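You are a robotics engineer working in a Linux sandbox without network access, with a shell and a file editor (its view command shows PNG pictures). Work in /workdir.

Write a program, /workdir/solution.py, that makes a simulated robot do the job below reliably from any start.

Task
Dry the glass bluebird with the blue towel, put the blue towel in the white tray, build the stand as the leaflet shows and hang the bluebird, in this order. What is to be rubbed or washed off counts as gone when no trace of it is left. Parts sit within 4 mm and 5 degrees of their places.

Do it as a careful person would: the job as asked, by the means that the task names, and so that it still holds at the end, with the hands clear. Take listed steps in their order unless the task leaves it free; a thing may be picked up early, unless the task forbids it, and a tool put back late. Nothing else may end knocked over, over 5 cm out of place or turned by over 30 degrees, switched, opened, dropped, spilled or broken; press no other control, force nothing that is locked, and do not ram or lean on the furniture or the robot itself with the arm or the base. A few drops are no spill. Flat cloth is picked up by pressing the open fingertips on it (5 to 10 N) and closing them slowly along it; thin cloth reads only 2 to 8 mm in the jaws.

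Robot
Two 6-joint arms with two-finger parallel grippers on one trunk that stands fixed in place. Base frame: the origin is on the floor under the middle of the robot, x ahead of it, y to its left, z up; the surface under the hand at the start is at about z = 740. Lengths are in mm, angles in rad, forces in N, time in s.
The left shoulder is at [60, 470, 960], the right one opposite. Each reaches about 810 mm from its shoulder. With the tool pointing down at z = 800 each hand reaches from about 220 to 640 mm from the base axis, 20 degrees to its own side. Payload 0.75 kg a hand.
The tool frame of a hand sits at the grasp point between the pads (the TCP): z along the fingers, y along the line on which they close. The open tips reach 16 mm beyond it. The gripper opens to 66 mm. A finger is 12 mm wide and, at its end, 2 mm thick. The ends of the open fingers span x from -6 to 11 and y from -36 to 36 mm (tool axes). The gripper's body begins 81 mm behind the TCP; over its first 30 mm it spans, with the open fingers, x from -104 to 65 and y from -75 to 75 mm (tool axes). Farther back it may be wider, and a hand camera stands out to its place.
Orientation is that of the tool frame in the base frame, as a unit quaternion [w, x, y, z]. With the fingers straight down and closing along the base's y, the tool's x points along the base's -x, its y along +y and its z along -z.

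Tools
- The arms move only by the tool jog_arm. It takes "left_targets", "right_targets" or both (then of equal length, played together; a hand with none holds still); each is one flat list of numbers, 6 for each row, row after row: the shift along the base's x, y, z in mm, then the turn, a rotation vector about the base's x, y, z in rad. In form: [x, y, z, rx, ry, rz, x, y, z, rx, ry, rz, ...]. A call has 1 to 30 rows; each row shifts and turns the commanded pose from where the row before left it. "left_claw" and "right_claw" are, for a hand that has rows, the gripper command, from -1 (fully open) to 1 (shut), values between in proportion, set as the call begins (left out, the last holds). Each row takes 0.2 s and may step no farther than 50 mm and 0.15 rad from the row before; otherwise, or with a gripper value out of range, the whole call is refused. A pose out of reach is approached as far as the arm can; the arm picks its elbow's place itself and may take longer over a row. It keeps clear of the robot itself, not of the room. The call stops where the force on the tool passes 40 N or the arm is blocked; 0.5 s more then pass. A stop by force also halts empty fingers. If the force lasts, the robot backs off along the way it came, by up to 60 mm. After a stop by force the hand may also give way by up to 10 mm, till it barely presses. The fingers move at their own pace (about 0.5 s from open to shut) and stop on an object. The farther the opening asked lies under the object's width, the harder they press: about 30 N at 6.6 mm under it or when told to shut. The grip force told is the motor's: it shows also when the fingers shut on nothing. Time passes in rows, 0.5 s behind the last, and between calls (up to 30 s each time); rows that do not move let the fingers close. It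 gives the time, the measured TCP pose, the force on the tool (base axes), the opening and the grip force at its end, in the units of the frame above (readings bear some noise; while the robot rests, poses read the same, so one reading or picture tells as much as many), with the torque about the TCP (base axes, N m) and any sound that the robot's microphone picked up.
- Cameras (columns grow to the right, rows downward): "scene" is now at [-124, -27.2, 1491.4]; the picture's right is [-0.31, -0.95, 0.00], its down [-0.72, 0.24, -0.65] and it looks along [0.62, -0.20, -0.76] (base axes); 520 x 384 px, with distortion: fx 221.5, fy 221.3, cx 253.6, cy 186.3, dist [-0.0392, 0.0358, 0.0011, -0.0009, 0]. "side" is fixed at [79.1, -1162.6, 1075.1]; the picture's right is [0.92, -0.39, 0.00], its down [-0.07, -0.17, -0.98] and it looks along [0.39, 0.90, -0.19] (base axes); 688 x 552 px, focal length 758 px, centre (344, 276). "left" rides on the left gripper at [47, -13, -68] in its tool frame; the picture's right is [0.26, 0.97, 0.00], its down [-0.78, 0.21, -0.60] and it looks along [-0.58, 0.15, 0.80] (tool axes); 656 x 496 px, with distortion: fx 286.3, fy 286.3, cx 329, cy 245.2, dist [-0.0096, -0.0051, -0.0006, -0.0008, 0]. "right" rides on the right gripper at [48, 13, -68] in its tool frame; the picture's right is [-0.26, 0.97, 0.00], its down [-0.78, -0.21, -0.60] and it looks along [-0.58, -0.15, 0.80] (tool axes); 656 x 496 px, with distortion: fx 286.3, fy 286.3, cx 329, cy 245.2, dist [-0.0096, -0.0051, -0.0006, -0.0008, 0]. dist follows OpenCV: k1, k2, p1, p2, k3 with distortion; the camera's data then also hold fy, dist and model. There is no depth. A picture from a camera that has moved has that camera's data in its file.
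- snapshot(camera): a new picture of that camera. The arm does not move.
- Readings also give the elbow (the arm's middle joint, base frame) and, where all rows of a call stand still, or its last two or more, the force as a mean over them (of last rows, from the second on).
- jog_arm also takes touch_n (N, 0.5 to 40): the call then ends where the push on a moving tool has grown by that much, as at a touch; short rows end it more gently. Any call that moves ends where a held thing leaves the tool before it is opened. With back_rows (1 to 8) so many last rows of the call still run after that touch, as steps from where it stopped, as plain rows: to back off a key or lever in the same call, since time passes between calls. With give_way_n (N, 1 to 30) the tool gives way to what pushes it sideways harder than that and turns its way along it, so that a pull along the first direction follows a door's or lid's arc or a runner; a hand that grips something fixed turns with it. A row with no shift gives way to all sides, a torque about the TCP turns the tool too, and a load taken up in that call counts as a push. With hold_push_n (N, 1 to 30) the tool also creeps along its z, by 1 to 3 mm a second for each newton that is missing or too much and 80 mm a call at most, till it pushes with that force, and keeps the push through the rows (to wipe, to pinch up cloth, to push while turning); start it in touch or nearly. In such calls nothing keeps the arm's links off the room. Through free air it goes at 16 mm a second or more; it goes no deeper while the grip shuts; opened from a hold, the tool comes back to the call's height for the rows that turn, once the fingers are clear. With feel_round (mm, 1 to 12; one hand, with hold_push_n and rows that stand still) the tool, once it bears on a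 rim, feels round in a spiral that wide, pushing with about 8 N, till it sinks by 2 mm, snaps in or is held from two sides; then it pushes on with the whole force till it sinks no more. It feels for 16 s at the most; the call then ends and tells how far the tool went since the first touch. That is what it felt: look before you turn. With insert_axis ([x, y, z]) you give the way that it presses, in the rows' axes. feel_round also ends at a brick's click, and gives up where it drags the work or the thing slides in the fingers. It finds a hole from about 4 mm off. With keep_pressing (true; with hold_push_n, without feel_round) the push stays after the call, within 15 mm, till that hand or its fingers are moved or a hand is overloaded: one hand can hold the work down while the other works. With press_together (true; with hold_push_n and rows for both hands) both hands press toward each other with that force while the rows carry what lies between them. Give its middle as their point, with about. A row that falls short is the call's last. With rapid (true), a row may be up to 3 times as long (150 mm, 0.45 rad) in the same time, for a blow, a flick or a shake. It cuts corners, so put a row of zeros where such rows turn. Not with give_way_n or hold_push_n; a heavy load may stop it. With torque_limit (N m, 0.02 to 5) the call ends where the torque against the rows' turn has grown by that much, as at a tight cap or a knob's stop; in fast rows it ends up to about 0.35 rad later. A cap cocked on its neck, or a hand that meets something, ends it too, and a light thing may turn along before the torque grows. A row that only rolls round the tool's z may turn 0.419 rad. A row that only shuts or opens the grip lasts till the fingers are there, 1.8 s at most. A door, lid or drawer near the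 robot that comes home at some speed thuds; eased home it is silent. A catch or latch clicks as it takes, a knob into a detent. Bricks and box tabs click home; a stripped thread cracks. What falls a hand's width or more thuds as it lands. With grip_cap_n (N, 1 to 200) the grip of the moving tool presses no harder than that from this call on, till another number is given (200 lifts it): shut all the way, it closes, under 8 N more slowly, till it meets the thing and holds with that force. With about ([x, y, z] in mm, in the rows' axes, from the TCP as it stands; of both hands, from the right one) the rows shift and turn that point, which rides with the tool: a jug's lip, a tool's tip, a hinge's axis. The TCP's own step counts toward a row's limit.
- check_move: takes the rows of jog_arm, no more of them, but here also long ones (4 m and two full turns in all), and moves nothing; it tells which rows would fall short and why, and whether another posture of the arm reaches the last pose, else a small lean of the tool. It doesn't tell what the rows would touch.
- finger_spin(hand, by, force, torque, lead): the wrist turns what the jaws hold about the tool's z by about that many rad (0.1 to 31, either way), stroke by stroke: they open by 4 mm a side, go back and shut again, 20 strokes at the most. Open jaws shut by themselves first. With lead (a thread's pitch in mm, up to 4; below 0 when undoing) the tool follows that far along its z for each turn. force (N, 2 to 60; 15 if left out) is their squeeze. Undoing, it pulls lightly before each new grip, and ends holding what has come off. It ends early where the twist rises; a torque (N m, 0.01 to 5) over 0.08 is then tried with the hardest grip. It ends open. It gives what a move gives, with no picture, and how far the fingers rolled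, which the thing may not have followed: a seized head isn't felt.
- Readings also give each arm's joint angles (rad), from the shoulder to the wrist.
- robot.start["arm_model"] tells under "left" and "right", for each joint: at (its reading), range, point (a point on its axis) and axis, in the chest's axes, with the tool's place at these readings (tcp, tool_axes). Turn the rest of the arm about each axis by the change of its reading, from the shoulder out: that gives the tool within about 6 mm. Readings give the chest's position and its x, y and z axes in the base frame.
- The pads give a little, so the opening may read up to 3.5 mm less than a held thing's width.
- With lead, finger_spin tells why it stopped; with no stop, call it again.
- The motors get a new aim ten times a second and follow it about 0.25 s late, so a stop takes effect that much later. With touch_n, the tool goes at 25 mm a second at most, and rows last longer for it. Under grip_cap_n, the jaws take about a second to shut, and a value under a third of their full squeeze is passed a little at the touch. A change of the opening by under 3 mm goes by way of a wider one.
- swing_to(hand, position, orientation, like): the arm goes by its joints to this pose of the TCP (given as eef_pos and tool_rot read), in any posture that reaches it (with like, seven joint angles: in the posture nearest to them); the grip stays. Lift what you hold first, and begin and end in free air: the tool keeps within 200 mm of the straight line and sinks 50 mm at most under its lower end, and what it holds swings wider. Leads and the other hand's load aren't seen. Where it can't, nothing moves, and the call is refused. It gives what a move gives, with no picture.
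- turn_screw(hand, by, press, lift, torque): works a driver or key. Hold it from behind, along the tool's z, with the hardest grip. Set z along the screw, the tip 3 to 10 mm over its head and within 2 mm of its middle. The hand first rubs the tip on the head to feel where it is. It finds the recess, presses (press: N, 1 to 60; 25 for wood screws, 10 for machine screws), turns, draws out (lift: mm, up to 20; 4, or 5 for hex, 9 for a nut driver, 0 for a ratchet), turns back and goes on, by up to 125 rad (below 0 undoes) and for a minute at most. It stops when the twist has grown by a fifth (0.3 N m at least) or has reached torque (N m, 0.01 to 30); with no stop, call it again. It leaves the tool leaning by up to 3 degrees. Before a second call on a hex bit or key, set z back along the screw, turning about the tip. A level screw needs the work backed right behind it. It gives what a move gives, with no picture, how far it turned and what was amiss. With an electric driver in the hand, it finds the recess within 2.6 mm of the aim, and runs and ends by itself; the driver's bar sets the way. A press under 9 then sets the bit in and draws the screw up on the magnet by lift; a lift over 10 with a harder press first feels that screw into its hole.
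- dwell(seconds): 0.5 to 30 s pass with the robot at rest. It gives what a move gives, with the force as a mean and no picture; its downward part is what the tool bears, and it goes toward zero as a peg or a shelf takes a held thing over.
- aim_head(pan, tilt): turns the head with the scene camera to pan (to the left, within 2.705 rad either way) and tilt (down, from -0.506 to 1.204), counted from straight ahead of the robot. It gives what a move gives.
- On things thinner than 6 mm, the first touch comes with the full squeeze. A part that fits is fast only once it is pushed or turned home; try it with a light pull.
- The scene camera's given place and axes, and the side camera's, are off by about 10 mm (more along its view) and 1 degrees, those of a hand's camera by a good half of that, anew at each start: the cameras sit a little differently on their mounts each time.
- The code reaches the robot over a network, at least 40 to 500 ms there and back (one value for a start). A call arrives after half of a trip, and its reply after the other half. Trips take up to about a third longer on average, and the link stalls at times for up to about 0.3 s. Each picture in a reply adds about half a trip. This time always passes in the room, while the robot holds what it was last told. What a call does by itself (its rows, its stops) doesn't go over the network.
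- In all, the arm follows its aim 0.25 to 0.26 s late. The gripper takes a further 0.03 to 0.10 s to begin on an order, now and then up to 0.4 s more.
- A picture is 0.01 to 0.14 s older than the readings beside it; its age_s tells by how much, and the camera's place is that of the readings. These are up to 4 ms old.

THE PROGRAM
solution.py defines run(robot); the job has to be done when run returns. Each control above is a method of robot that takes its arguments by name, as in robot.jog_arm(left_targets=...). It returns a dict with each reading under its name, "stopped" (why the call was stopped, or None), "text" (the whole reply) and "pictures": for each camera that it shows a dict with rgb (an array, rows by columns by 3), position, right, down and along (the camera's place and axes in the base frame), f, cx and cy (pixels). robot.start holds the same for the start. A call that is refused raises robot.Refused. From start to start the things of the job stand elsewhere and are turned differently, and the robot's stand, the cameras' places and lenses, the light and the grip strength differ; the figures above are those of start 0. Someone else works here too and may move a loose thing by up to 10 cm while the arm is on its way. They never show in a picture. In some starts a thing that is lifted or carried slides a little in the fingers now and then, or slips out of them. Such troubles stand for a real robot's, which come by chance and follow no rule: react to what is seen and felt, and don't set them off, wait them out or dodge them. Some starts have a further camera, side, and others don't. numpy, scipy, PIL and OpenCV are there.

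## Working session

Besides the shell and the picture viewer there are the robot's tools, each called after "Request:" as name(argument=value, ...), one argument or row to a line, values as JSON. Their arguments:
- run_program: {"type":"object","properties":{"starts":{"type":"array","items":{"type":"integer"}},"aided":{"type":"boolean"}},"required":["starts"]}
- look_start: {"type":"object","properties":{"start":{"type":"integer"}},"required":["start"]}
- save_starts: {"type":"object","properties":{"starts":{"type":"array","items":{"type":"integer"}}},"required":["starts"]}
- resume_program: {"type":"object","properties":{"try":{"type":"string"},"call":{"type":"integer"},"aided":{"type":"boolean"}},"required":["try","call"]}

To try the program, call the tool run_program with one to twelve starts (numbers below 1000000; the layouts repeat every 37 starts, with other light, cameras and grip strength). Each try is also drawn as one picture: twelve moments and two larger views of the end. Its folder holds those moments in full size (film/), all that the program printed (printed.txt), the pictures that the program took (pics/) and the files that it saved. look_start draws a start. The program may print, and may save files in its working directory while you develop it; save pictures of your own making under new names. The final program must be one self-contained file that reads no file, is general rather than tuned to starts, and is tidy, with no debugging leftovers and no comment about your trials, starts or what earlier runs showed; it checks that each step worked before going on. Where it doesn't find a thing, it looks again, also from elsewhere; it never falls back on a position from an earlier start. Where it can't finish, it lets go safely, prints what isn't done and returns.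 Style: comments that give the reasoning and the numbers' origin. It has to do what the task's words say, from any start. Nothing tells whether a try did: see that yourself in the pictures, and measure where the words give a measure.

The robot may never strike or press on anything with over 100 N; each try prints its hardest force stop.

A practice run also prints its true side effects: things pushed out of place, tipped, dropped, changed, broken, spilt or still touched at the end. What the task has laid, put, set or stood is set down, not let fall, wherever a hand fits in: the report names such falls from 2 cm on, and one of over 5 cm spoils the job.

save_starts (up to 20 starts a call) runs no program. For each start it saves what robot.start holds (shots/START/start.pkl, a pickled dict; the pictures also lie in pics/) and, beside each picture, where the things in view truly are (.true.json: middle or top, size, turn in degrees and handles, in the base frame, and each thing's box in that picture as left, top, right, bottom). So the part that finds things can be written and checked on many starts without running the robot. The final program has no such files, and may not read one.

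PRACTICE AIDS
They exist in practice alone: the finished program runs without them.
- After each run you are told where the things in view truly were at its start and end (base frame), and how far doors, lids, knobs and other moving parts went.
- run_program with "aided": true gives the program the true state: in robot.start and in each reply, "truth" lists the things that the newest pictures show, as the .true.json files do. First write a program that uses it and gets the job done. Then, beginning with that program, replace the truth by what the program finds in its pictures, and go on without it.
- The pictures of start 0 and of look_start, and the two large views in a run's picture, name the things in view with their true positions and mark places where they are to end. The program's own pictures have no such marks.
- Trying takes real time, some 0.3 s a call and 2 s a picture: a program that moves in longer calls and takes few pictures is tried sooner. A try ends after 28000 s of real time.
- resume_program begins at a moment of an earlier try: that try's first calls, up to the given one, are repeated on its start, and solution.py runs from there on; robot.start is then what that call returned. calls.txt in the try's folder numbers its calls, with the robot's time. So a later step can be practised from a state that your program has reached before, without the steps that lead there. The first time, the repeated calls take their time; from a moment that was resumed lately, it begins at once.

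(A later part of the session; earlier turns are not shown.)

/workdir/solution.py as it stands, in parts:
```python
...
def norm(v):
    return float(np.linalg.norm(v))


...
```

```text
truly, at the start (base frame, mm): blue towel middle [383.0, 100.0, 748.0], its own corners [[316.0, 181.0, 746.0], [316.0, 18.0, 750.0], [455.0, 30.0, 748.0], [455.0, 171.0, 755.0]], 83% lying open; glass bluebird middle [491.0, 270.0, 787.0], turned -90.0 degrees; dish top [384.0, -171.0, 744.0], turned -92.0 degrees; slate stand base middle [533.0, 82.0, 757.0], turned 81.0 degrees; brass upright middle [595.0, -130.0, 847.0], turned -90.0 degrees; brass upright middle [595.0, -180.0, 847.0], turned -90.0 degrees; oak cross bar middle [524.0, -288.0, 748.0], turned 107.0 degrees; brass hook middle [536.0, -240.0, 754.0], turned -107.0 degrees; mailer left front ear middle [345.0, -728.0, 741.0], turned to -0.0 degrees (shut 90.0, open 0.0); mailer left wall top middle [440.0, -673.0, 741.0], turned to 0.0 degrees (shut 90.0, open 0.0); mailer left outer wall middle [440.0, -714.0, 741.0], turned to -0.0 degrees (shut 90.0, open 0.0); mailer left inner wall middle [440.0, -633.0, 741.0], turned to 0.0 degrees (shut 90.0, open 0.0); heart case middle [375.0, -505.0, 748.0], turned -90.0 degrees; mailer front wall middle [344.0, -850.0, 741.0], turned to -0.0 degrees (shut 90.0, open 0.0); mailer left back ear middle [535.0, -728.0, 741.0], turned to 0.0 degrees (shut 90.0, open 0.0); mailer middle [440.0, -850.0, 741.0], turned -90.0 degrees
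truly, at the end (base frame, mm): blue towel middle [381.0, -174.0, 761.0], its own corners [[441.0, -130.0, 766.0], [351.0, -110.0, 796.0], [332.0, -241.0, 779.0], [436.0, -229.0, 761.0]], 38% lying open; glass bluebird middle [402.0, 60.0, 867.0], turned 169.0 degrees; dish top [384.0, -171.0, 744.0], turned -92.0 degrees; slate stand base middle [394.0, 26.0, 757.0], turned 169.0 degrees; brass upright middle [320.0, 41.0, 847.0], turned -54.0 degrees; brass upright middle [468.0, 14.0, 847.0], turned -130.0 degrees; oak cross bar middle [394.0, 29.0, 938.0], turned -10.0 degrees; brass hook middle [397.0, 47.0, 943.0], turned 170.0 degrees; heart case middle [375.0, -505.0, 748.0], turned -90.0 degrees; mailer left inner wall middle [440.0, -633.0, 741.0], turned to 0.0 degrees (shut 90.0, open 0.0); mailer left front ear middle [345.0, -728.0, 741.0], turned to -0.0 degrees (shut 90.0, open 0.0); wax pot middle [470.0, -505.0, 748.0], turned -90.0 degrees; mailer left wall top middle [440.0, -673.0, 741.0], turned to 0.0 degrees (shut 90.0, open 0.0); mailer left outer wall middle [440.0, -714.0, 741.0], turned to -0.0 degrees (shut 90.0, open 0.0); buffer middle [560.0, -505.0, 748.0], turned -90.0 degrees; mailer front wall middle [344.0, -850.0, 741.0], turned to -0.0 degrees (shut 90.0, open 0.0)
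truly, parts that move: mailer left front ear turns from 90 (shut) to 0 (open) degrees: -0 at the start, -0 to -0 on the way, -0 at the end; mailer left wall top turns from 90 (shut) to 0 (open) degrees: 0 at the start, 0 to 0 on the way, 0 at the end; mailer left outer wall turns from 90 (shut) to 0 (open) degrees: -0 at the start, -0 to -0 on the way, -0 at the end; mailer left inner wall turns from 90 (shut) to 0 (open) degrees: 0 at the start, 0 to 0 on the way, 0 at the end; mailer front wall turns from 90 (shut) to 0 (open) degrees: -0 at the start, -0 to -0 on the way, -0 at the end; mailer left back ear turns from 90 (shut) to 0 (open) degrees: 0 at the start, 0 to 0 on the way, 0 at the end
Trouble: the bar slipped out of the right hand

start 307: the program ran to its end; ended at 832 s after 350 calls; force stops 0; side effects: none; picture: runs/038_start307/film.png
truly, at the start (base frame, mm): blue towel middle [333.0, 100.0, 748.0], its own corners [[266.0, 181.0, 746.0], [266.0, 18.0, 750.0], [405.0, 29.0, 748.0], [405.0, 171.0, 755.0]], 83% lying open; glass bluebird middle [441.0, 270.0, 787.0], turned -90.0 degrees; dish top [363.0, -166.0, 744.0], turned 87.0 degrees; slate stand base middle [479.0, 89.0, 757.0], turned -99.0 degrees; brass upright middle [545.0, -130.0, 847.0], turned -90.0 degrees; brass upright middle [545.0, -180.0, 847.0], turned -90.0 degrees; oak cross bar middle [498.0, -154.0, 748.0], turned 90.0 degrees; brass hook middle [481.0, -316.0, 746.0], turned -14.0 degrees; mailer left wall top middle [390.0, -673.0, 741.0], turned to 0.0 degrees (shut 90.0, open 0.0); mailer left inner wall middle [390.0, -633.0, 741.0], turned to 0.0 degrees (shut 90.0, open 0.0); mailer left outer wall middle [390.0, -714.0, 741.0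], turned to -0.0 degrees (shut 90.0, open 0.0); mailer left front ear middle [294.0, -729.0, 741.0], turned to -0.0 degrees (shut 90.0, open 0.0); mailer left back ear middle [485.0, -729.0, 741.0], turned to 0.0 degrees (shut 90.0, open 0.0); heart case middle [325.0, -505.0, 748.0], turned -90.0 degrees; wax pot middle [420.0, -505.0, 748.0], turned -90.0 degrees; mailer middle [390.0, -850.0, 741.0], turned -90.0 degrees
truly, at the end (base frame, mm): blue towel middle [339.0, -138.0, 758.0], its own corners [[295.0, -153.0, 799.0], [343.0, -202.0, 787.0], [401.0, -120.0, 773.0], [308.0, -71.0, 773.0]], 36% lying open; glass bluebird middle [352.0, 65.0, 867.0], turned -102.0 degrees; dish top [363.0, -166.0, 744.0], turned 87.0 degrees; slate stand base middle [386.0, 55.0, 757.0], turned -101.0 degrees; brass upright middle [370.0, -18.0, 847.0], turned 2.0 degrees; brass upright middle [398.0, 129.0, 847.0], turned -132.0 degrees; oak cross bar middle [382.0, 56.0, 938.0], turned 80.0 degrees; brass hook middle [364.0, 60.0, 943.0], turned -100.0 degrees; heart case middle [325.0, -505.0, 748.0], turned -90.0 degrees; wax pot middle [420.0, -505.0, 748.0], turned -90.0 degrees; mailer left inner wall middle [390.0, -633.0, 741.0], turned to 0.0 degrees (shut 90.0, open 0.0); mailer left wall top middle [390.0, -673.0, 741.0], turned to 0.0 degrees (shut 90.0, open 0.0); mailer left front ear middle [294.0, -729.0, 741.0], turned to -0.0 degrees (shut 90.0, open 0.0); mailer left outer wall middle [390.0, -714.0, 741.0], turned to -0.0 degrees (shut 90.0, open 0.0); buffer middle [510.0, -505.0, 748.0], turned -90.0 degrees; mailer left back ear middle [485.0, -729.0, 741.0], turned to 0.0 degrees (shut 90.0, open 0.0)
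truly, parts that move: mailer left wall top turns from 90 (shut) to 0 (open) degrees: 0 at the start, 0 to 0 on the way, 0 at the end; mailer left inner wall turns from 90 (shut) to 0 (open) degrees: 0 at the start, 0 to 0 on the way, 0 at the end; mailer left outer wall turns from 90 (shut) to 0 (open) degrees: -0 at the start, -0 to -0 on the way, -0 at the end; mailer left front ear turns from 90 (shut) to 0 (open) degrees: -0 at the start, -0 to -0 on the way, -0 at the end; mailer left back ear turns from 90 (shut) to 0 (open) degrees: 0 at the start, 0 to 0 on the way, 0 at the end; mailer left lid wing turns from 90 (shut) to 0 (open) degrees: 0 at the start, 0 to 0 on the way, 0 at the end; light switch rocker turns from -7 (shut) to 7 (open) degrees: 7 at the start, 7 to 7 on the way, 7 at the end
Trouble: the base is not where it was

start 308: the program ran to its end; ended at 843 s after 408 calls; force stops 0; side effects: none; picture: runs/038_start308/film.png
truly, at the start (base frame, mm): blue towel middle [333.0, 0.0, 748.0], its own corners [[266.0, 81.0, 746.0], [266.0, -82.0, 750.0], [405.0, -71.0, 748.0], [405.0, 71.0, 755.0]], 83% lying open; glass bluebird middle [441.0, 170.0, 787.0], turned -90.0 degrees; dish top [349.0, -280.0, 744.0], turned -96.0 degrees; slate stand base middle [471.0, -8.0, 757.0], turned -90.0 degrees; brass upright middle [545.0, -230.0, 847.0], turned -90.0 degrees; brass upright middle [545.0, -280.0, 847.0], turned -90.0 degrees; oak cross bar middle [571.0, -416.0, 748.0], turned 27.0 degrees; brass hook middle [483.0, -273.0, 746.0], turned -45.0 degrees; mailer left inner wall middle [390.0, -733.0, 741.0], turned to 0.0 degrees (shut 90.0, open 0.0); mailer left wall top middle [390.0, -773.0, 741.0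], turned to 0.0 degrees (shut 90.0, open 0.0); mailer left front ear middle [294.0, -829.0, 741.0], turned to -0.0 degrees (shut 90.0, open 0.0); heart case middle [325.0, -605.0, 748.0], turned -90.0 degrees; mailer left outer wall middle [390.0, -814.0, 741.0], turned to -0.0 degrees (shut 90.0, open 0.0); wax pot middle [420.0, -605.0, 748.0], turned -90.0 degrees; mailer left back ear middle [485.0, -829.0, 741.0], turned to 0.0 degrees (shut 90.0, open 0.0); buffer middle [510.0, -605.0, 748.0], turned -90.0 degrees
truly, at the end (base frame, mm): blue towel middle [360.0, -277.0, 757.0], its own corners [[299.0, -330.0, 753.0], [405.0, -350.0, 764.0], [410.0, -216.0, 798.0], [322.0, -220.0, 773.0]], 46% lying open; glass bluebird middle [439.0, -5.0, 867.0], turned -93.0 degrees; dish top [349.0, -280.0, 744.0], turned -96.0 degrees; slate stand base middle [471.0, -8.0, 757.0], turned -90.0 degrees; brass upright middle [470.0, -83.0, 847.0], turned -78.0 degrees; brass upright middle [470.0, 67.0, 847.0], turned -75.0 degrees; oak cross bar middle [469.0, -8.0, 938.0], turned 90.0 degrees; brass hook middle [451.0, -8.0, 943.0], turned -90.0 degrees; heart case middle [325.0, -605.0, 748.0], turned -90.0 degrees; wax pot middle [420.0, -605.0, 748.0], turned -90.0 degrees; mailer left inner wall middle [390.0, -733.0, 741.0], turned to 0.0 degrees (shut 90.0, open 0.0); buffer middle [510.0, -605.0, 748.0], turned -90.0 degrees; mailer left wall top middle [390.0, -773.0, 741.0], turned to 0.0 degrees (shut 90.0, open 0.0); mailer left front ear middle [294.0, -829.0, 741.0], turned to -0.0 degrees (shut 90.0, open 0.0); mailer left outer wall middle [390.0, -814.0, 741.0], turned to -0.0 degrees (shut 90.0, open 0.0); white tray middle [349.0, -280.0, 752.0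], turned -96.0 degrees
truly, parts that move: mailer left inner wall turns from 90 (shut) to 0 (open) degrees: 0 at the start, 0 to 0 on the way, 0 at the end; mailer left wall top turns from 90 (shut) to 0 (open) degrees: 0 at the start, 0 to 0 on the way, 0 at the end; mailer left front ear turns from 90 (shut) to 0 (open) degrees: -0 at the start, -0 to -0 on the way, -0 at the end; mailer left outer wall turns from 90 (shut) to 0 (open) degrees: -0 at the start, -0 to -0 on the way, -0 at the end; mailer left back ear turns from 90 (shut) to 0 (open) degrees: 0 at the start, 0 to 0 on the way, 0 at the end; mailer left lid wing turns from 90 (shut) to 0 (open) degrees: 0 at the start, 0 to 0 on the way, 0 at the end; light switch rocker turns from -7 (shut) to 7 (open) degrees: 7 at the start, 7 to 7 on the way, 7 at the end
Trouble: the bar did not find its hole
Trouble: a pose is out of the right arm's reach
Backing off: a pose is out of the right arm's reach

start 309: the program ran to its end; ended at 774 s after 355 calls; force stops 0; side effects: none; picture: runs/038_start309/film.png
truly, at the start (base frame, mm): blue towel middle [383.0, 50.0, 748.0], its own corners [[316.0, 131.0, 746.0], [316.0, -32.0, 750.0], [455.0, -20.0, 748.0], [455.0, 121.0, 755.0]], 83% lying open; glass bluebird middle [491.0, 220.0, 787.0], turned -90.0 degrees; dish top [378.0, -189.0, 744.0], turned -95.0 degrees; slate stand base middle [554.0, 22.0, 757.0], turned -104.0 degrees; brass upright middle [595.0, -180.0, 847.0], turned -90.0 degrees; brass upright middle [595.0, -230.0, 847.0], turned -90.0 degrees; oak cross bar middle [532.0, -224.0, 748.0], turned -102.0 degrees; brass hook middle [521.0, -371.0, 746.0], turned 27.0 degrees; mailer left front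 ear middle [345.0, -778.0, 741.0], turned to -0.0 degrees (shut 90.0, open 0.0); mailer left wall top middle [440.0, -723.0, 741.0], turned to 0.0 degrees (shut 90.0, open 0.0); mailer left inner wall middle [440.0, -683.0, 741.0], turned to 0.0 degrees (shut 90.0, open 0.0); mailer left outer wall middle [440.0, -764.0, 741.0], turned to -0.0 degrees (shut 90.0, open 0.0); heart case middle [375.0, -555.0, 748.0], turned -90.0 degrees; mailer front wall middle [344.0, -900.0, 741.0], turned to -0.0 degrees (shut 90.0, open 0.0); wax pot middle [470.0, -555.0, 748.0], turned -90.0 degrees; mailer left back ear middle [535.0, -778.0, 741.0], turned to 0.0 degrees (shut 90.0, open 0.0)
truly, at the end (base frame, mm): blue towel middle [380.0, -183.0, 757.0], its own corners [[417.0, -262.0, 772.0], [448.0, -119.0, 772.0], [321.0, -120.0, 754.0], [309.0, -219.0, 774.0]], 60% lying open; glass bluebird middle [397.0, 78.0, 867.0], turned -158.0 degrees; dish top [378.0, -189.0, 744.0], turned -95.0 degrees; slate stand base middle [407.0, 47.0, 757.0], turned -157.0 degrees; brass upright middle [338.0, 19.0, 847.0], turned -52.0 degrees; brass upright middle [476.0, 78.0, 847.0], turned -125.0 degrees; oak cross bar middle [406.0, 49.0, 938.0], turned -157.0 degrees; brass hook middle [399.0, 66.0, 943.0], turned -157.0 degrees; heart case middle [375.0, -555.0, 748.0], turned -90.0 degrees; wax pot middle [470.0, -555.0, 748.0], turned -90.0 degrees; mailer left inner wall middle [440.0, -683.0, 741.0], turned to 0.0 degrees (shut 90.0, open 0.0); mailer left wall top middle [440.0, -723.0, 741.0], turned to 0.0 degrees (shut 90.0, open 0.0); mailer left front ear middle [345.0, -778.0, 741.0], turned to -0.0 degrees (shut 90.0, open 0.0); mailer left outer wall middle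 [440.0, -764.0, 741.0], turned to -0.0 degrees (shut 90.0, open 0.0); buffer middle [560.0, -555.0, 748.0], turned -90.0 degrees
truly, parts that move: mailer left front ear turns from 90 (shut) to 0 (open) degrees: -0 at the start, -0 to -0 on the way, -0 at the end; mailer left wall top turns from 90 (shut) to 0 (open) degrees: 0 at the start, 0 to 0 on the way, 0 at the end; mailer left inner wall turns from 90 (shut) to 0 (open) degrees: 0 at the start, 0 to 0 on the way, 0 at the end; mailer left outer wall turns from 90 (shut) to 0 (open) degrees: -0 at the start, -0 to -0 on the way, -0 at the end; mailer front wall turns from 90 (shut) to 0 (open) degrees: -0 at the start, -0 to -0 on the way, -0 at the end; mailer left back ear turns from 90 (shut) to 0 (open) degrees: 0 at the start, 0 to 0 on the way, 0 at the end; mailer left lid wing turns from 90 (shut) to 0 (open) degrees: 0 at the start, 0 to 0 on the way, 0 at the end

start 310: the program ran to its end; ended at 929 s after 381 calls; force stops 0; side effects: none; picture: runs/038_start310/film.png
truly, at the start (base frame, mm): blue towel middle [333.0, -50.0, 748.0], its own corners [[266.0, 31.0, 746.0], [266.0, -132.0, 750.0], [405.0, -121.0, 748.0], [405.0, 21.0, 755.0]], 83% lying open; glass bluebird middle [441.0, 120.0, 787.0], turned -90.0 degrees; dish top [345.0, -330.0, 744.0], turned -93.0 degrees; slate stand base middle [528.0, -53.0, 757.0], turned -68.0 degrees; brass upright middle [545.0, -280.0, 847.0], turned -90.0 degrees; brass upright middle [545.0, -330.0, 847.0], turned -90.0 degrees; oak cross bar middle [496.0, -368.0, 748.0], turned -90.0 degrees; brass hook middle [550.0, -242.0, 746.0], turned -98.0 degrees; heart case middle [325.0, -655.0, 748.0], turned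 -90.0 degrees; mailer left inner wall middle [390.0, -783.0, 741.0], turned to 0.0 degrees (shut 90.0, open 0.0); mailer left wall top middle [390.0, -823.0, 741.0], turned to 0.0 degrees (shut 90.0, open 0.0); mailer left front ear middle [294.0, -879.0, 741.0], turned to -0.0 degrees (shut 90.0, open 0.0); mailer left outer wall middle [390.0, -864.0, 741.0], turned to -0.0 degrees (shut 90.0, open 0.0); wax pot middle [420.0, -655.0, 748.0], turned -90.0 degrees; mailer left back ear middle [485.0, -879.0, 741.0], turned to 0.0 degrees (shut 90.0, open 0.0); buffer middle [510.0, -655.0, 748.0], turned -90.0 degrees
truly, at the end (base frame, mm): blue towel middle [346.0, -315.0, 757.0], its own corners [[287.0, -252.0, 763.0], [286.0, -377.0, 759.0], [422.0, -360.0, 747.0], [392.0, -269.0, 773.0]], 51% lying open; glass bluebird middle [372.0, -72.0, 867.0], turned -124.0 degrees; dish top [345.0, -330.0, 744.0], turned -93.0 degrees; slate stand base middle [398.0, -91.0, 757.0], turned -119.0 degrees; brass upright middle [360.0, -156.0, 847.0], turned -178.0 degrees; brass upright middle [434.0, -25.0, 847.0], turned -133.0 degrees; oak cross bar middle [397.0, -90.0, 938.0], turned -120.0 degrees; brass hook middle [381.0, -81.0, 943.0], turned -119.0 degrees; heart case middle [325.0, -655.0, 748.0], turned -90.0 degrees; wax pot middle [420.0, -655.0, 748.0], turned -90.0 degrees; white tray middle [345.0, -330.0, 752.0], turned -93.0 degrees; buffer middle [510.0, -655.0, 748.0], turned -90.0 degrees; mailer left inner wall middle [390.0, -783.0, 741.0], turned to 0.0 degrees (shut 90.0, open 0.0); mailer left wall top middle [390.0, -823.0, 741.0], turned to 0.0 degrees (shut 90.0, open 0.0); mailer left front ear middle [294.0, -879.0, 741.0], turned to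 -0.0 degrees (shut 90.0, open 0.0); mailer left outer wall middle [390.0, -864.0, 741.0], turned to -0.0 degrees (shut 90.0, open 0.0)
truly, parts that move: mailer left inner wall turns from 90 (shut) to 0 (open) degrees: 0 at the start, 0 to 0 on the way, 0 at the end; mailer left wall top turns from 90 (shut) to 0 (open) degrees: 0 at the start, 0 to 0 on the way, 0 at the end; mailer left front ear turns from 90 (shut) to 0 (open) degrees: -0 at the start, -0 to -0 on the way, -0 at the end; mailer left outer wall turns from 90 (shut) to 0 (open) degrees: -0 at the start, -0 to -0 on the way, -0 at the end; mailer left back ear turns from 90 (shut) to 0 (open) degrees: 0 at the start, 0 to 0 on the way, 0 at the end; door lever turns from 0 (shut) to 40 (open) degrees: -0 at the start, -0 to -0 on the way, -0 at the end

start 311: the program ran to its end; ended at 829 s after 373 calls; force stops 0; side effects: none; picture: runs/038_start311/film.png
truly, at the start (base frame, mm): blue towel middle [383.0, -50.0, 748.0], its own corners [[316.0, 31.0, 746.0], [316.0, -132.0, 750.0], [455.0, -120.0, 748.0], [455.0, 21.0, 755.0]], 83% lying open; glass bluebird middle [491.0, 120.0, 787.0], turned -90.0 degrees; dish top [413.0, -354.0, 744.0], turned -92.0 degrees; slate stand base middle [536.0, -74.0, 757.0], turned 74.0 degrees; brass upright middle [595.0, -280.0, 847.0], turned -90.0 degrees; brass upright middle [595.0, -330.0, 847.0], turned -90.0 degrees; oak cross bar middle [545.0, -384.0, 748.0], turned 92.0 degrees; brass hook middle [649.0, -407.0, 746.0], turned 59.0 degrees; heart case middle [375.0, -655.0, 748.0], turned -90.0 degrees; mailer left front ear middle [345.0, -878.0, 741.0], turned to -0.0 degrees (shut 90.0, open 0.0);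 mailer left inner wall middle [440.0, -783.0, 741.0], turned to 0.0 degrees (shut 90.0, open 0.0); mailer left wall top middle [440.0, -823.0, 741.0], turned to 0.0 degrees (shut 90.0, open 0.0); mailer left outer wall middle [440.0, -864.0, 741.0], turned to -0.0 degrees (shut 90.0, open 0.0); wax pot middle [470.0, -655.0, 748.0], turned -90.0 degrees; mailer front wall middle [344.0, -1000.0, 741.0], turned to -0.0 degrees (shut 90.0, open 0.0); mailer left back ear middle [535.0, -878.0, 741.0], turned to 0.0 degrees (shut 90.0, open 0.0)
truly, at the end (base frame, mm): blue towel middle [418.0, -357.0, 757.0], its own corners [[489.0, -411.0, 764.0], [475.0, -293.0, 777.0], [344.0, -306.0, 751.0], [361.0, -414.0, 774.0]], 56% lying open; glass bluebird middle [426.0, -67.0, 867.0], turned 148.0 degrees; dish top [413.0, -354.0, 744.0], turned -92.0 degrees; slate stand base middle [406.0, -96.0, 757.0], turned 151.0 degrees; brass upright middle [341.0, -58.0, 847.0], turned -148.0 degrees; brass upright middle [472.0, -131.0, 847.0], turned -148.0 degrees; oak cross bar middle [408.0, -93.0, 938.0], turned -29.0 degrees; brass hook middle [417.0, -77.0, 943.0], turned 151.0 degrees; heart case middle [375.0, -655.0, 748.0], turned -90.0 degrees; wax pot middle [470.0, -655.0, 748.0], turned -90.0 degrees; white tray middle [413.0, -354.0, 752.0], turned -92.0 degrees; mailer left inner wall middle [440.0, -783.0, 741.0], turned to 0.0 degrees (shut 90.0, open 0.0); buffer middle [560.0, -655.0, 748.0], turned -90.0 degrees; mailer left wall top middle [440.0, -823.0, 741.0], turned to 0.0 degrees (shut 90.0, open 0.0); mailer left front ear middle [345.0, -878.0, 741.0], turned to -0.0 degrees (shut 90.0, open 0.0)
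truly, parts that move: mailer left front ear turns from 90 (shut) to 0 (open) degrees: -0 at the start, -0 to -0 on the way, -0 at the end; mailer left inner wall turns from 90 (shut) to 0 (open) degrees: 0 at the start, 0 to 0 on the way, 0 at the end; mailer left wall top turns from 90 (shut) to 0 (open) degrees: 0 at the start, 0 to 0 on the way, 0 at the end; mailer left outer wall turns from 90 (shut) to 0 (open) degrees: -0 at the start, -0 to -0 on the way, -0 at the end; mailer front wall turns from 90 (shut) to 0 (open) degrees: -0 at the start, -0 to -0 on the way, -0 at the end; mailer left back ear turns from 90 (shut) to 0 (open) degrees: 0 at the start, 0 to 0 on the way, 0 at the end; light switch rocker turns from -7 (shut) to 7 (open) degrees: 7 at the start, 7 to 7 on the way, 7 at the end

start 312: the program ran to its end; ended at 935 s after 403 calls; force stops 0; side effects: none; picture: runs/038_start312/film.png
truly, at the start (base frame, mm): blue towel middle [383.0, 50.0, 748.0], its own corners [[316.0, 131.0, 746.0], [316.0, -32.0, 750.0], [455.0, -20.0, 748.0], [455.0, 121.0, 755.0]], 83% lying open; glass bluebird middle [491.0, 220.0, 787.0], turned -90.0 degrees; dish top [382.0, -206.0, 744.0], turned -84.0 degrees; slate stand base middle [548.0, 9.0, 757.0], turned 90.0 degrees; brass upright middle [595.0, -180.0, 847.0], turned -90.0 degrees; brass upright middle [595.0, -230.0, 847.0], turned -90.0 degrees; oak cross bar middle [372.0, -63.0, 748.0], turned 5.0 degrees; brass hook middle [552.0, -185.0, 746.0], turned 91.0 degrees; white tray middle [382.0, -206.0, 752.0], turned -84.0 degrees
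truly, at the end (base frame, mm): blue towel middle [386.0, -211.0, 756.0], its own corners [[447.0, -256.0, 763.0], [434.0, -146.0, 774.0], [326.0, -156.0, 756.0], [334.0, -281.0, 774.0]], 50% lying open; glass bluebird middle [426.0, 129.0, 867.0], turned 138.0 degrees; dish top [382.0, -206.0, 744.0], turned -84.0 degrees; slate stand base middle [404.0, 105.0, 757.0], turned 139.0 degrees; brass upright middle [347.0, 155.0, 847.0], turned -115.0 degrees; brass upright middle [461.0, 56.0, 847.0], turned -69.0 degrees; oak cross bar middle [404.0, 106.0, 938.0], turned -41.0 degrees; brass hook middle [416.0, 121.0, 943.0], turned 140.0 degrees; heart case middle [375.0, -555.0, 748.0], turned -90.0 degrees; wax pot middle [470.0, -555.0, 748.0], turned -90.0 degrees; mailer left inner wall middle [440.0, -683.0, 741.0], turned to 0.0 degrees (shut 90.0, open 0.0); mailer left wall top middle [440.0, -723.0, 741.0], turned to 0.0 degrees (shut 90.0, open 0.0); mailer left front ear middle [345.0, -778.0, 741.0], turned to -0.0 degrees (shut 90.0, open 0.0); mailer left outer wall middle [440.0, -764.0, 741.0], turned to -0.0 degrees (shut 90.0, open 0.0); buffer middle [560.0, -555.0, 748.0], turned -90.0 degrees
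truly, parts that move: mailer left inner wall turns from 90 (shut) to 0 (open) degrees: 0 at the start, 0 to 0 on the way, 0 at the end; mailer left wall top turns from 90 (shut) to 0 (open) degrees: 0 at the start, 0 to 0 on the way, 0 at the end; mailer left front ear turns from 90 (shut) to 0 (open) degrees: -0 at the start, -0 to -0 on the way, -0 at the end; mailer left outer wall turns from 90 (shut) to 0 (open) degrees: -0 at the start, -0 to -0 on the way, -0 at the end; mailer left back ear turns from 90 (shut) to 0 (open) degrees: 0 at the start, 0 to 0 on the way, 0 at the end; light switch rocker turns from -7 (shut) to 7 (open) degrees: 7 at the start, 7 to 7 on the way, 7 at the end

start 313: the program ran to its end; ended at 740 s after 364 calls; force stops 0; side effects: none; picture: runs/038_start313/film.png
truly, at the start (base frame, mm): blue towel middle [333.0, -50.0, 748.0], its own corners [[266.0, 31.0, 746.0], [266.0, -132.0, 750.0], [405.0, -120.0, 748.0], [405.0, 21.0, 755.0]], 83% lying open; glass bluebird middle [441.0, 120.0, 787.0], turned -90.0 degrees; dish top [341.0, -359.0, 744.0], turned -85.0 degrees; slate stand base middle [496.0, -60.0, 757.0], turned 105.0 degrees; brass upright middle [545.0, -280.0, 847.0], turned -90.0 degrees; brass upright middle [545.0, -330.0, 847.0], turned -90.0 degrees; oak cross bar middle [492.0, -382.0, 748.0], turned -85.0 degrees; brass hook middle [538.0, -505.0, 746.0], turned -23.0 degrees; mailer left front ear middle [295.0, -878.0, 741.0], turned to -0.0 degrees (shut 90.0, open 0.0); heart case middle [325.0, -655.0, 748.0], turned -90.0 degrees; mailer left inner wall middle [390.0, -783.0, 741.0], turned to 0.0 degrees (shut 90.0, open 0.0); mailer left wall top middle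 [390.0, -823.0, 741.0], turned to 0.0 degrees (shut 90.0, open 0.0); mailer left outer wall middle [390.0, -864.0, 741.0], turned to -0.0 degrees (shut 90.0, open 0.0); wax pot middle [420.0, -655.0, 748.0], turned -90.0 degrees; bluebird stand leaflet middle [707.0, -52.0, 873.0], turned -94.0 degrees; mailer front wall middle [294.0, -1000.0, 741.0], turned to -0.0 degrees (shut 90.0, open 0.0)
truly, at the end (base frame, mm): blue towel middle [336.0, -345.0, 755.0], its own corners [[264.0, -290.0, 746.0], [286.0, -419.0, 752.0], [417.0, -383.0, 744.0], [394.0, -292.0, 762.0]], 58% lying open; glass bluebird middle [416.0, -75.0, 867.0], turned 163.0 degrees; dish top [341.0, -359.0, 744.0], turned -85.0 degrees; slate stand base middle [404.0, -107.0, 757.0], turned 164.0 degrees; brass upright middle [332.0, -86.0, 847.0], turned -59.0 degrees; brass upright middle [477.0, -126.0, 847.0], turned -149.0 degrees; oak cross bar middle [405.0, -105.0, 938.0], turned -16.0 degrees; brass hook middle [410.0, -87.0, 943.0], turned 164.0 degrees; heart case middle [325.0, -655.0, 748.0], turned -90.0 degrees; wax pot middle [420.0, -655.0, 748.0], turned -90.0 degrees; white tray middle [341.0, -359.0, 752.0], turned -85.0 degrees; buffer middle [510.0, -655.0, 748.0], turned -90.0 degrees; mailer left inner wall middle [390.0, -783.0, 741.0], turned to 0.0 degrees (shut 90.0, open 0.0); mailer left wall top middle [390.0, -823.0, 741.0], turned to 0.0 degrees (shut 90.0, open 0.0); mailer left front ear middle [295.0, -878.0, 741.0], turned to -0.0 degrees (shut 90.0, open 0.0); mailer left outer wall middle [390.0, -864.0, 741.0], turned to -0.0 degrees (shut 90.0, open 0.0)
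truly, parts that move: mailer left front ear turns from 90 (shut) to 0 (open) degrees: -0 at the start, -0 to -0 on the way, -0 at the end; mailer left inner wall turns from 90 (shut) to 0 (open) degrees: 0 at the start, 0 to 0 on the way, 0 at the end; mailer left wall top turns from 90 (shut) to 0 (open) degrees: 0 at the start, 0 to 0 on the way, 0 at the end; mailer left outer wall turns from 90 (shut) to 0 (open) degrees: -0 at the start, -0 to -0 on the way, -0 at the end; mailer front wall turns from 90 (shut) to 0 (open) degrees: -0 at the start, -0 to -0 on the way, -0 at the end; mailer left back ear turns from 90 (shut) to 0 (open) degrees: 0 at the start, 0 to 0 on the way, 0 at the end; mailer left lid wing turns from 90 (shut) to 0 (open) degrees: 0 at the start, 0 to 0 on the way, 0 at the end

start 314: the program ran to its end; ended at 970 s after 423 calls; force stops 0; side effects: none; picture: runs/038_start314/film.png
truly, at the start (base frame, mm): blue towel middle [383.0, 50.0, 748.0], its own corners [[316.0, 131.0, 746.0], [316.0, -32.0, 750.0], [455.0, -21.0, 748.0], [455.0, 121.0, 755.0]], 83% lying open; glass bluebird middle [491.0, 220.0, 787.0], turned -90.0 degrees; dish top [378.0, -208.0, 744.0], turned -83.0 degrees; slate stand base middle [558.0, 58.0, 757.0], turned -109.0 degrees; brass upright middle [595.0, -180.0, 847.0], turned -90.0 degrees; brass upright middle [595.0, -230.0, 847.0], turned -90.0 degrees; oak cross bar middle [525.0, -214.0, 748.0], turned -75.0 degrees; brass hook middle [510.0, -250.0, 747.0], turned 15.0 degrees; mailer left front ear middle [344.0, -779.0, 741.0], turned to -0.0 degrees (shut 90.0, open 0.0); mailer left inner wall middle [440.0, -683.0, 741.0], turned to 0.0 degrees (shut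 90.0, open 0.0); mailer left wall top middle [440.0, -723.0, 741.0], turned to 0.0 degrees (shut 90.0, open 0.0); mailer left outer wall middle [440.0, -764.0, 741.0], turned to -0.0 degrees (shut 90.0, open 0.0); heart case middle [375.0, -555.0, 748.0], turned -90.0 degrees; wax pot middle [470.0, -555.0, 748.0], turned -90.0 degrees; mailer front wall middle [343.0, -900.0, 741.0], turned to -0.0 degrees (shut 90.0, open 0.0); mailer left back ear middle [535.0, -779.0, 741.0], turned to 0.0 degrees (shut 90.0, open 0.0)
truly, at the end (base frame, mm): blue towel middle [374.0, -197.0, 752.0], its own corners [[364.0, -237.0, 744.0], [399.0, -221.0, 779.0], [376.0, -172.0, 763.0], [380.0, -153.0, 747.0]], 18% lying open; glass bluebird middle [415.0, 42.0, 868.0], turned -168.0 degrees; dish top [378.0, -208.0, 744.0], turned -83.0 degrees; slate stand base middle [422.0, 10.0, 757.0], turned -164.0 degrees; brass upright middle [350.0, -9.0, 847.0], turned -43.0 degrees; brass upright middle [494.0, 31.0, 847.0], turned -71.0 degrees; oak cross bar middle [422.0, 12.0, 938.0], turned 16.0 degrees; brass hook middle [417.0, 29.0, 943.0], turned -162.0 degrees; heart case middle [375.0, -555.0, 748.0], turned -90.0 degrees; wax pot middle [470.0, -555.0, 748.0], turned -90.0 degrees; mailer left inner wall middle [440.0, -683.0, 741.0], turned to 0.0 degrees (shut 90.0, open 0.0); mailer left wall top middle [440.0, -723.0, 741.0], turned to 0.0 degrees (shut 90.0, open 0.0); mailer left front ear middle [344.0, -779.0, 741.0], turned to -0.0 degrees (shut 90.0, open 0.0); mailer left outer wall middle [440.0, -764.0, 741.0], turned to -0.0 degrees (shut 90.0, open 0.0); buffer middle [560.0, -555.0, 748.0], turned -90.0 degrees
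truly, parts that move: mailer left front ear turns from 90 (shut) to 0 (open) degrees: -0 at the start, -0 to -0 on the way, -0 at the end; mailer left inner wall turns from 90 (shut) to 0 (open) degrees: 0 at the start, 0 to 0 on the way, 0 at the end; mailer left wall top turns from 90 (shut) to 0 (open) degrees: 0 at the start, 0 to 0 on the way, 0 at the end; mailer left outer wall turns from 90 (shut) to 0 (open) degrees: -0 at the start, -0 to -0 on the way, -0 at the end; mailer front wall turns from 90 (shut) to 0 (open) degrees: -0 at the start, -0 to -0 on the way, -0 at the end; mailer left back ear turns from 90 (shut) to 0 (open) degrees: 0 at the start, 0 to 0 on the way, 0 at the end
Trouble: the hook slipped out of the right hand
```

```bash
cd /workdir && cat src/*.py | cmp - solution.py && echo same-as-final; ls runs/038_start307 runs/038_start307/film | head -40; python3 - <<'E'
import numpy as np
D={303:((436,-39),-127,(391,-99),(480,22),(435,-39),-126,(421,-28),-126),304:((393,-66),176,(319,-59),(468,-70),(394,-63),-4,(396,-45),176),
306:((394,26),169,(320,41),(468,14),(394,29),-10,(397,47),170),307:((386,55),-101,(370,-18),(398,129),(382,56),80,(364,60),-100),
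308:((471,-8),-90,(470,-83),(470,67),(469,-8),90,(451,-8),-90),309:((407,47),-157,(338,19),(476,78),(406,49),-157,(399,66),-157),
310:((398,-91),-119,(360,-156),(434,-25),(397,-90),-120,(381,-81),-119),311:((406,-96),151,(341,-58),(472,-131),(408,-93),-29,(417,-77),151),
312:((404,105),139,(347,155),(461,56),(404,106),-41,(416,121),140),313:((404,-107),164,(332,-86),(477,-126),(405,-105),-16,(410,-87),164),
314:((422,10),-164,(350,-9),(494,31),(422,12),16,(417,29),-162)}
for s,(b,y,u1,u2,bar,yb,h,yh) in D.items():
    b,u1,u2,bar,h=map(np.array,(b,u1,u2,bar,h)); a=np.radians(y); x=np.array([np.cos(a),np.sin(a)]); f=np.array([np.sin(a),-np.cos(a)])
    print(s,'uprights',[round(min(np.linalg.norm(u-b-k*75*x) for k in(-1,1)),1) for u in(u1,u2)],'bar/uprights %.1f bar/base %.1f hook/bar %.1f hook/base %.1f'%(np.linalg.norm(bar-(u1+u2)/2),np.linalg.norm(bar-b),np.linalg.norm(h-bar-18.3*f),np.linalg.norm(h-b-18.3*f)),'turn',(yb-y+90)%180-90,(yh-y+180)%360-180)
E
```

```text
same-as-final
runs/038_start307:
calls.txt
film
film.png
pics
printed.txt
solution.py

runs/038_start307/film:
00_0s.png
01_32s.png
02_59s.png
03_107s.png
04_143s.png
05_186s.png
06_231s.png
07_308s.png
08_396s.png
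09_551s.png
10_690s.png
11_832s.png
303 uprights [np.float64(0.2), np.float64(1.6)] bar/uprights 0.7 bar/base 1.0 hook/bar 0.6 hook/base 0.4 turn 1 1
304 uprights [np.float64(1.9), np.float64(1.2)] bar/uprights 1.6 bar/base 3.2 hook/bar 0.8 hook/base 3.2 turn 0 0
306 uprights [np.float64(0.8), np.float64(2.3)] bar/uprights 1.5 bar/base 3.0 hook/bar 0.5 hook/base 3.1 turn 1 1
307 uprights [np.float64(1.8), np.float64(2.3)] bar/uprights 2.1 bar/base 4.1 hook/bar 0.5 hook/base 4.3 turn 1 1
308 uprights [np.float64(1.0), np.float64(1.0)] bar/uprights 1.0 bar/base 2.0 hook/bar 0.3 hook/base 1.7 turn 0 0
309 uprights [np.float64(1.3), np.float64(1.7)] bar/uprights 1.1 bar/base 2.2 hook/bar 0.2 hook/base 2.3 turn 0 0
310 uprights [np.float64(1.7), np.float64(0.5)] bar/uprights 0.5 bar/base 1.4 hook/bar 0.1 hook/base 1.5 turn -1 0
311 uprights [np.float64(1.7), np.float64(1.4)] bar/uprights 2.1 bar/base 3.6 hook/bar 0.1 hook/base 3.7 turn 0 0
312 uprights [np.float64(0.9), np.float64(0.4)] bar/uprights 0.5 bar/base 1.0 hook/bar 1.2 hook/base 2.2 turn 0 1
313 uprights [np.float64(0.3), np.float64(1.9)] bar/uprights 1.1 bar/base 2.2 hook/bar 0.4 hook/base 2.6 turn 0 0
314 uprights [np.float64(1.7), np.float64(0.3)] bar/uprights 1.0 bar/base 2.0 hook/bar 0.6 hook/base 1.4 turn 0 2
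```

View /workdir/runs/038_start307/film.png

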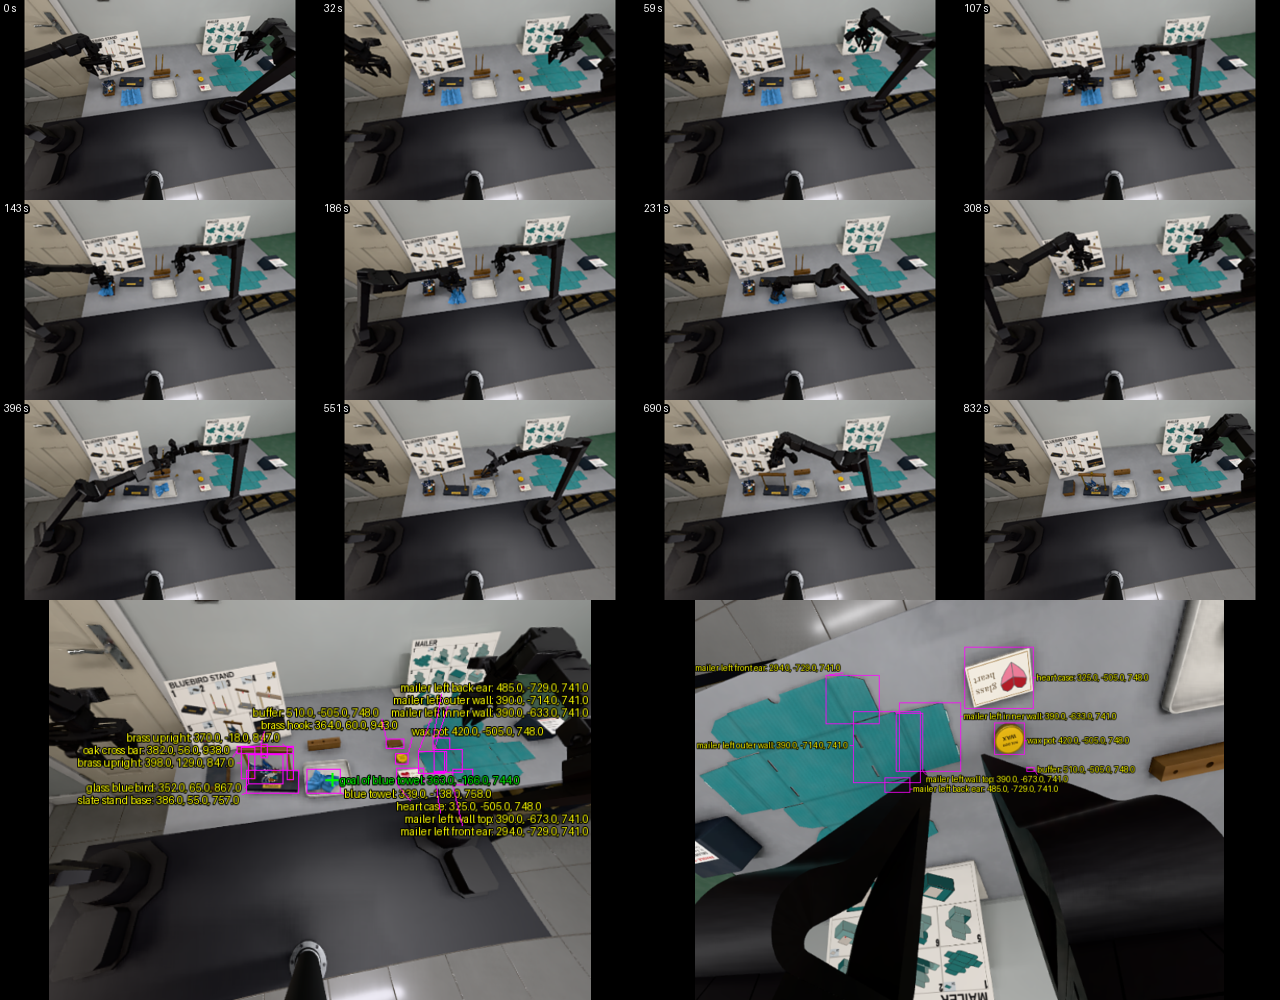

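View /workdir/runs/038_start305/film.png

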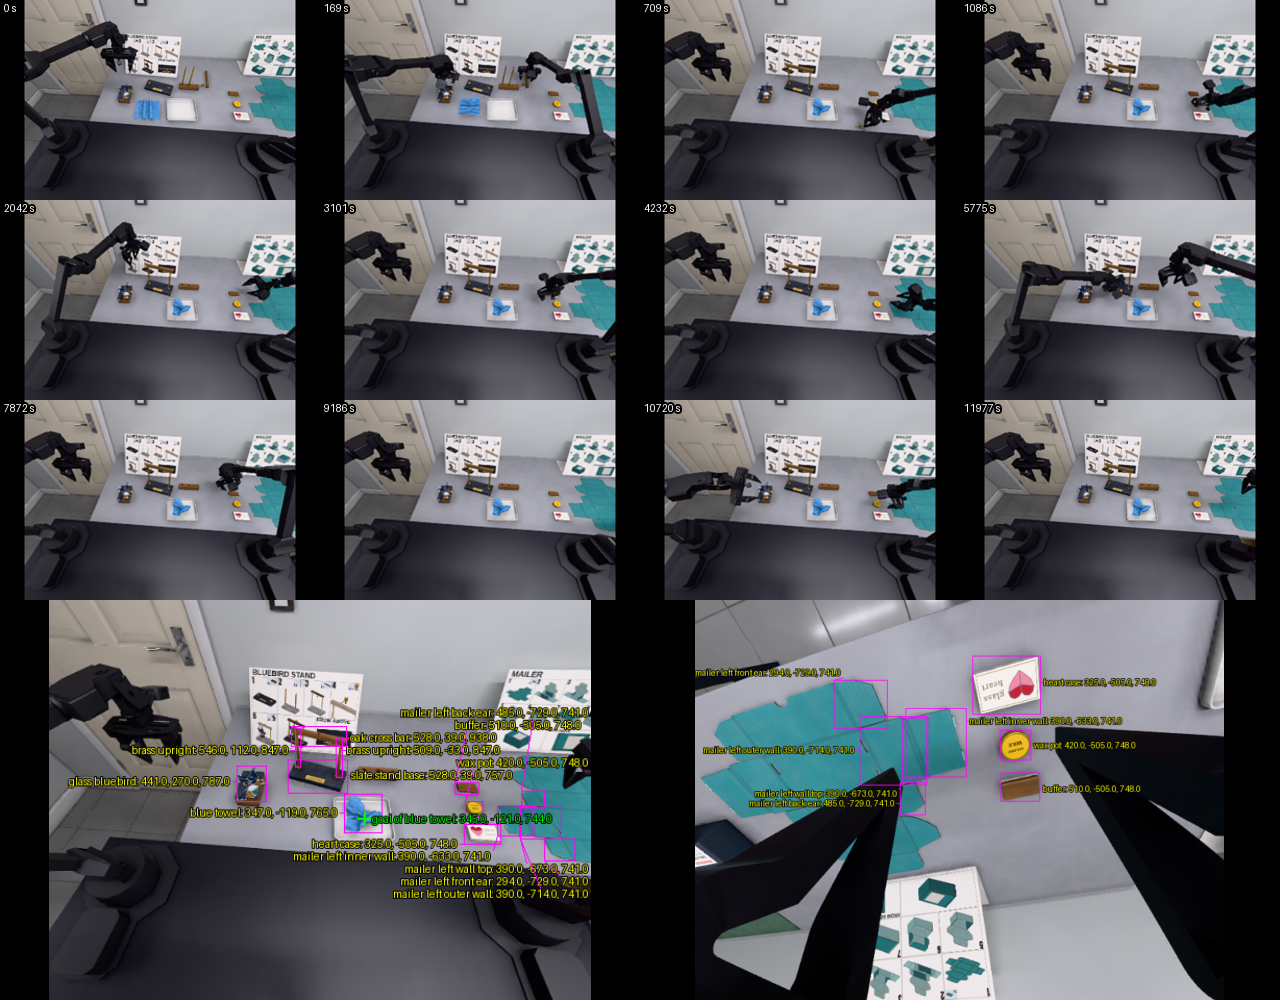

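```bash
cd /workdir && ls runs/038_start305/film && python3 -c "
import cv2,glob
im=cv2.imread(glob.glob('runs/038_start305/film/*_709s.png')[0]); h,w=im.shape[:2]
cv2.imwrite('dev/m.png',cv2.resize(im[int(.3*h):int(.8*h),int(.55*w):],None,fx=4,fy=4,interpolation=cv2.INTER_CUBIC))"
```

```text
00_0s.png
01_169s.png
02_709s.png
03_1086s.png
04_2042s.png
05_3101s.png
06_4232s.png
07_5775s.png
08_7872s.png
09_9186s.png
10_10720s.png
11_11977s.png
```

View /workdir/dev/m.png

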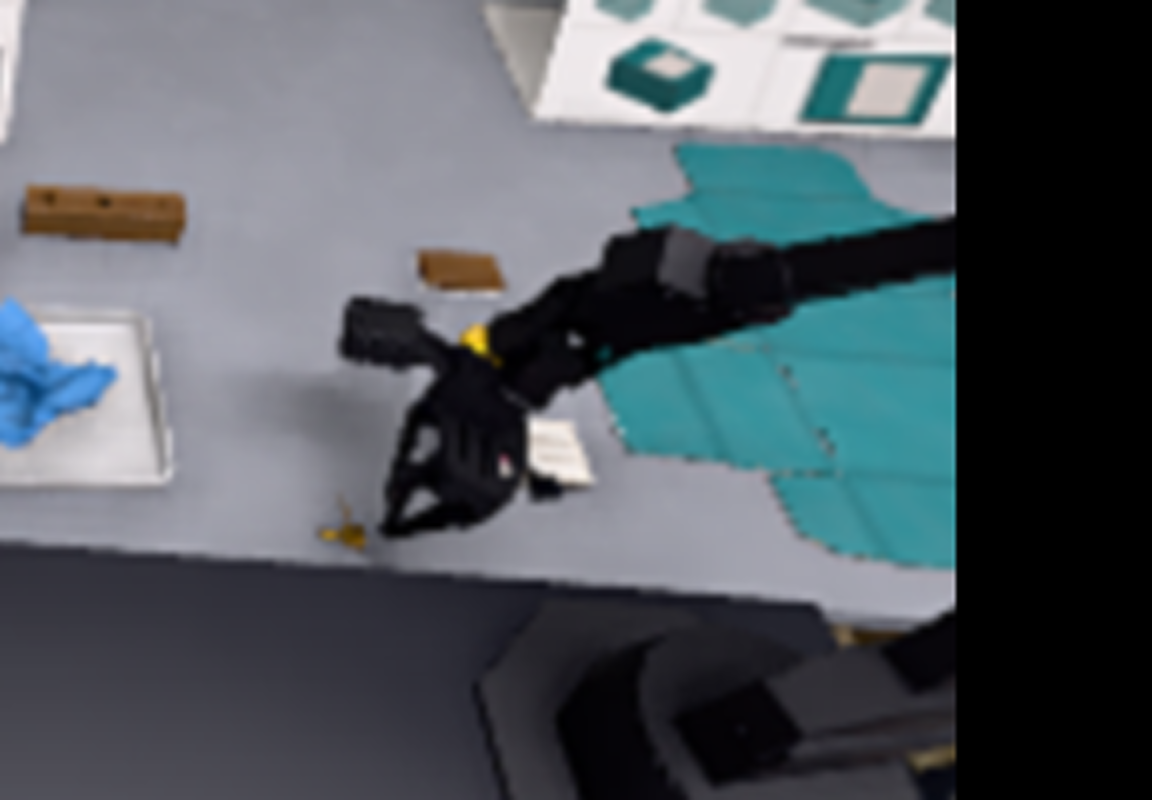

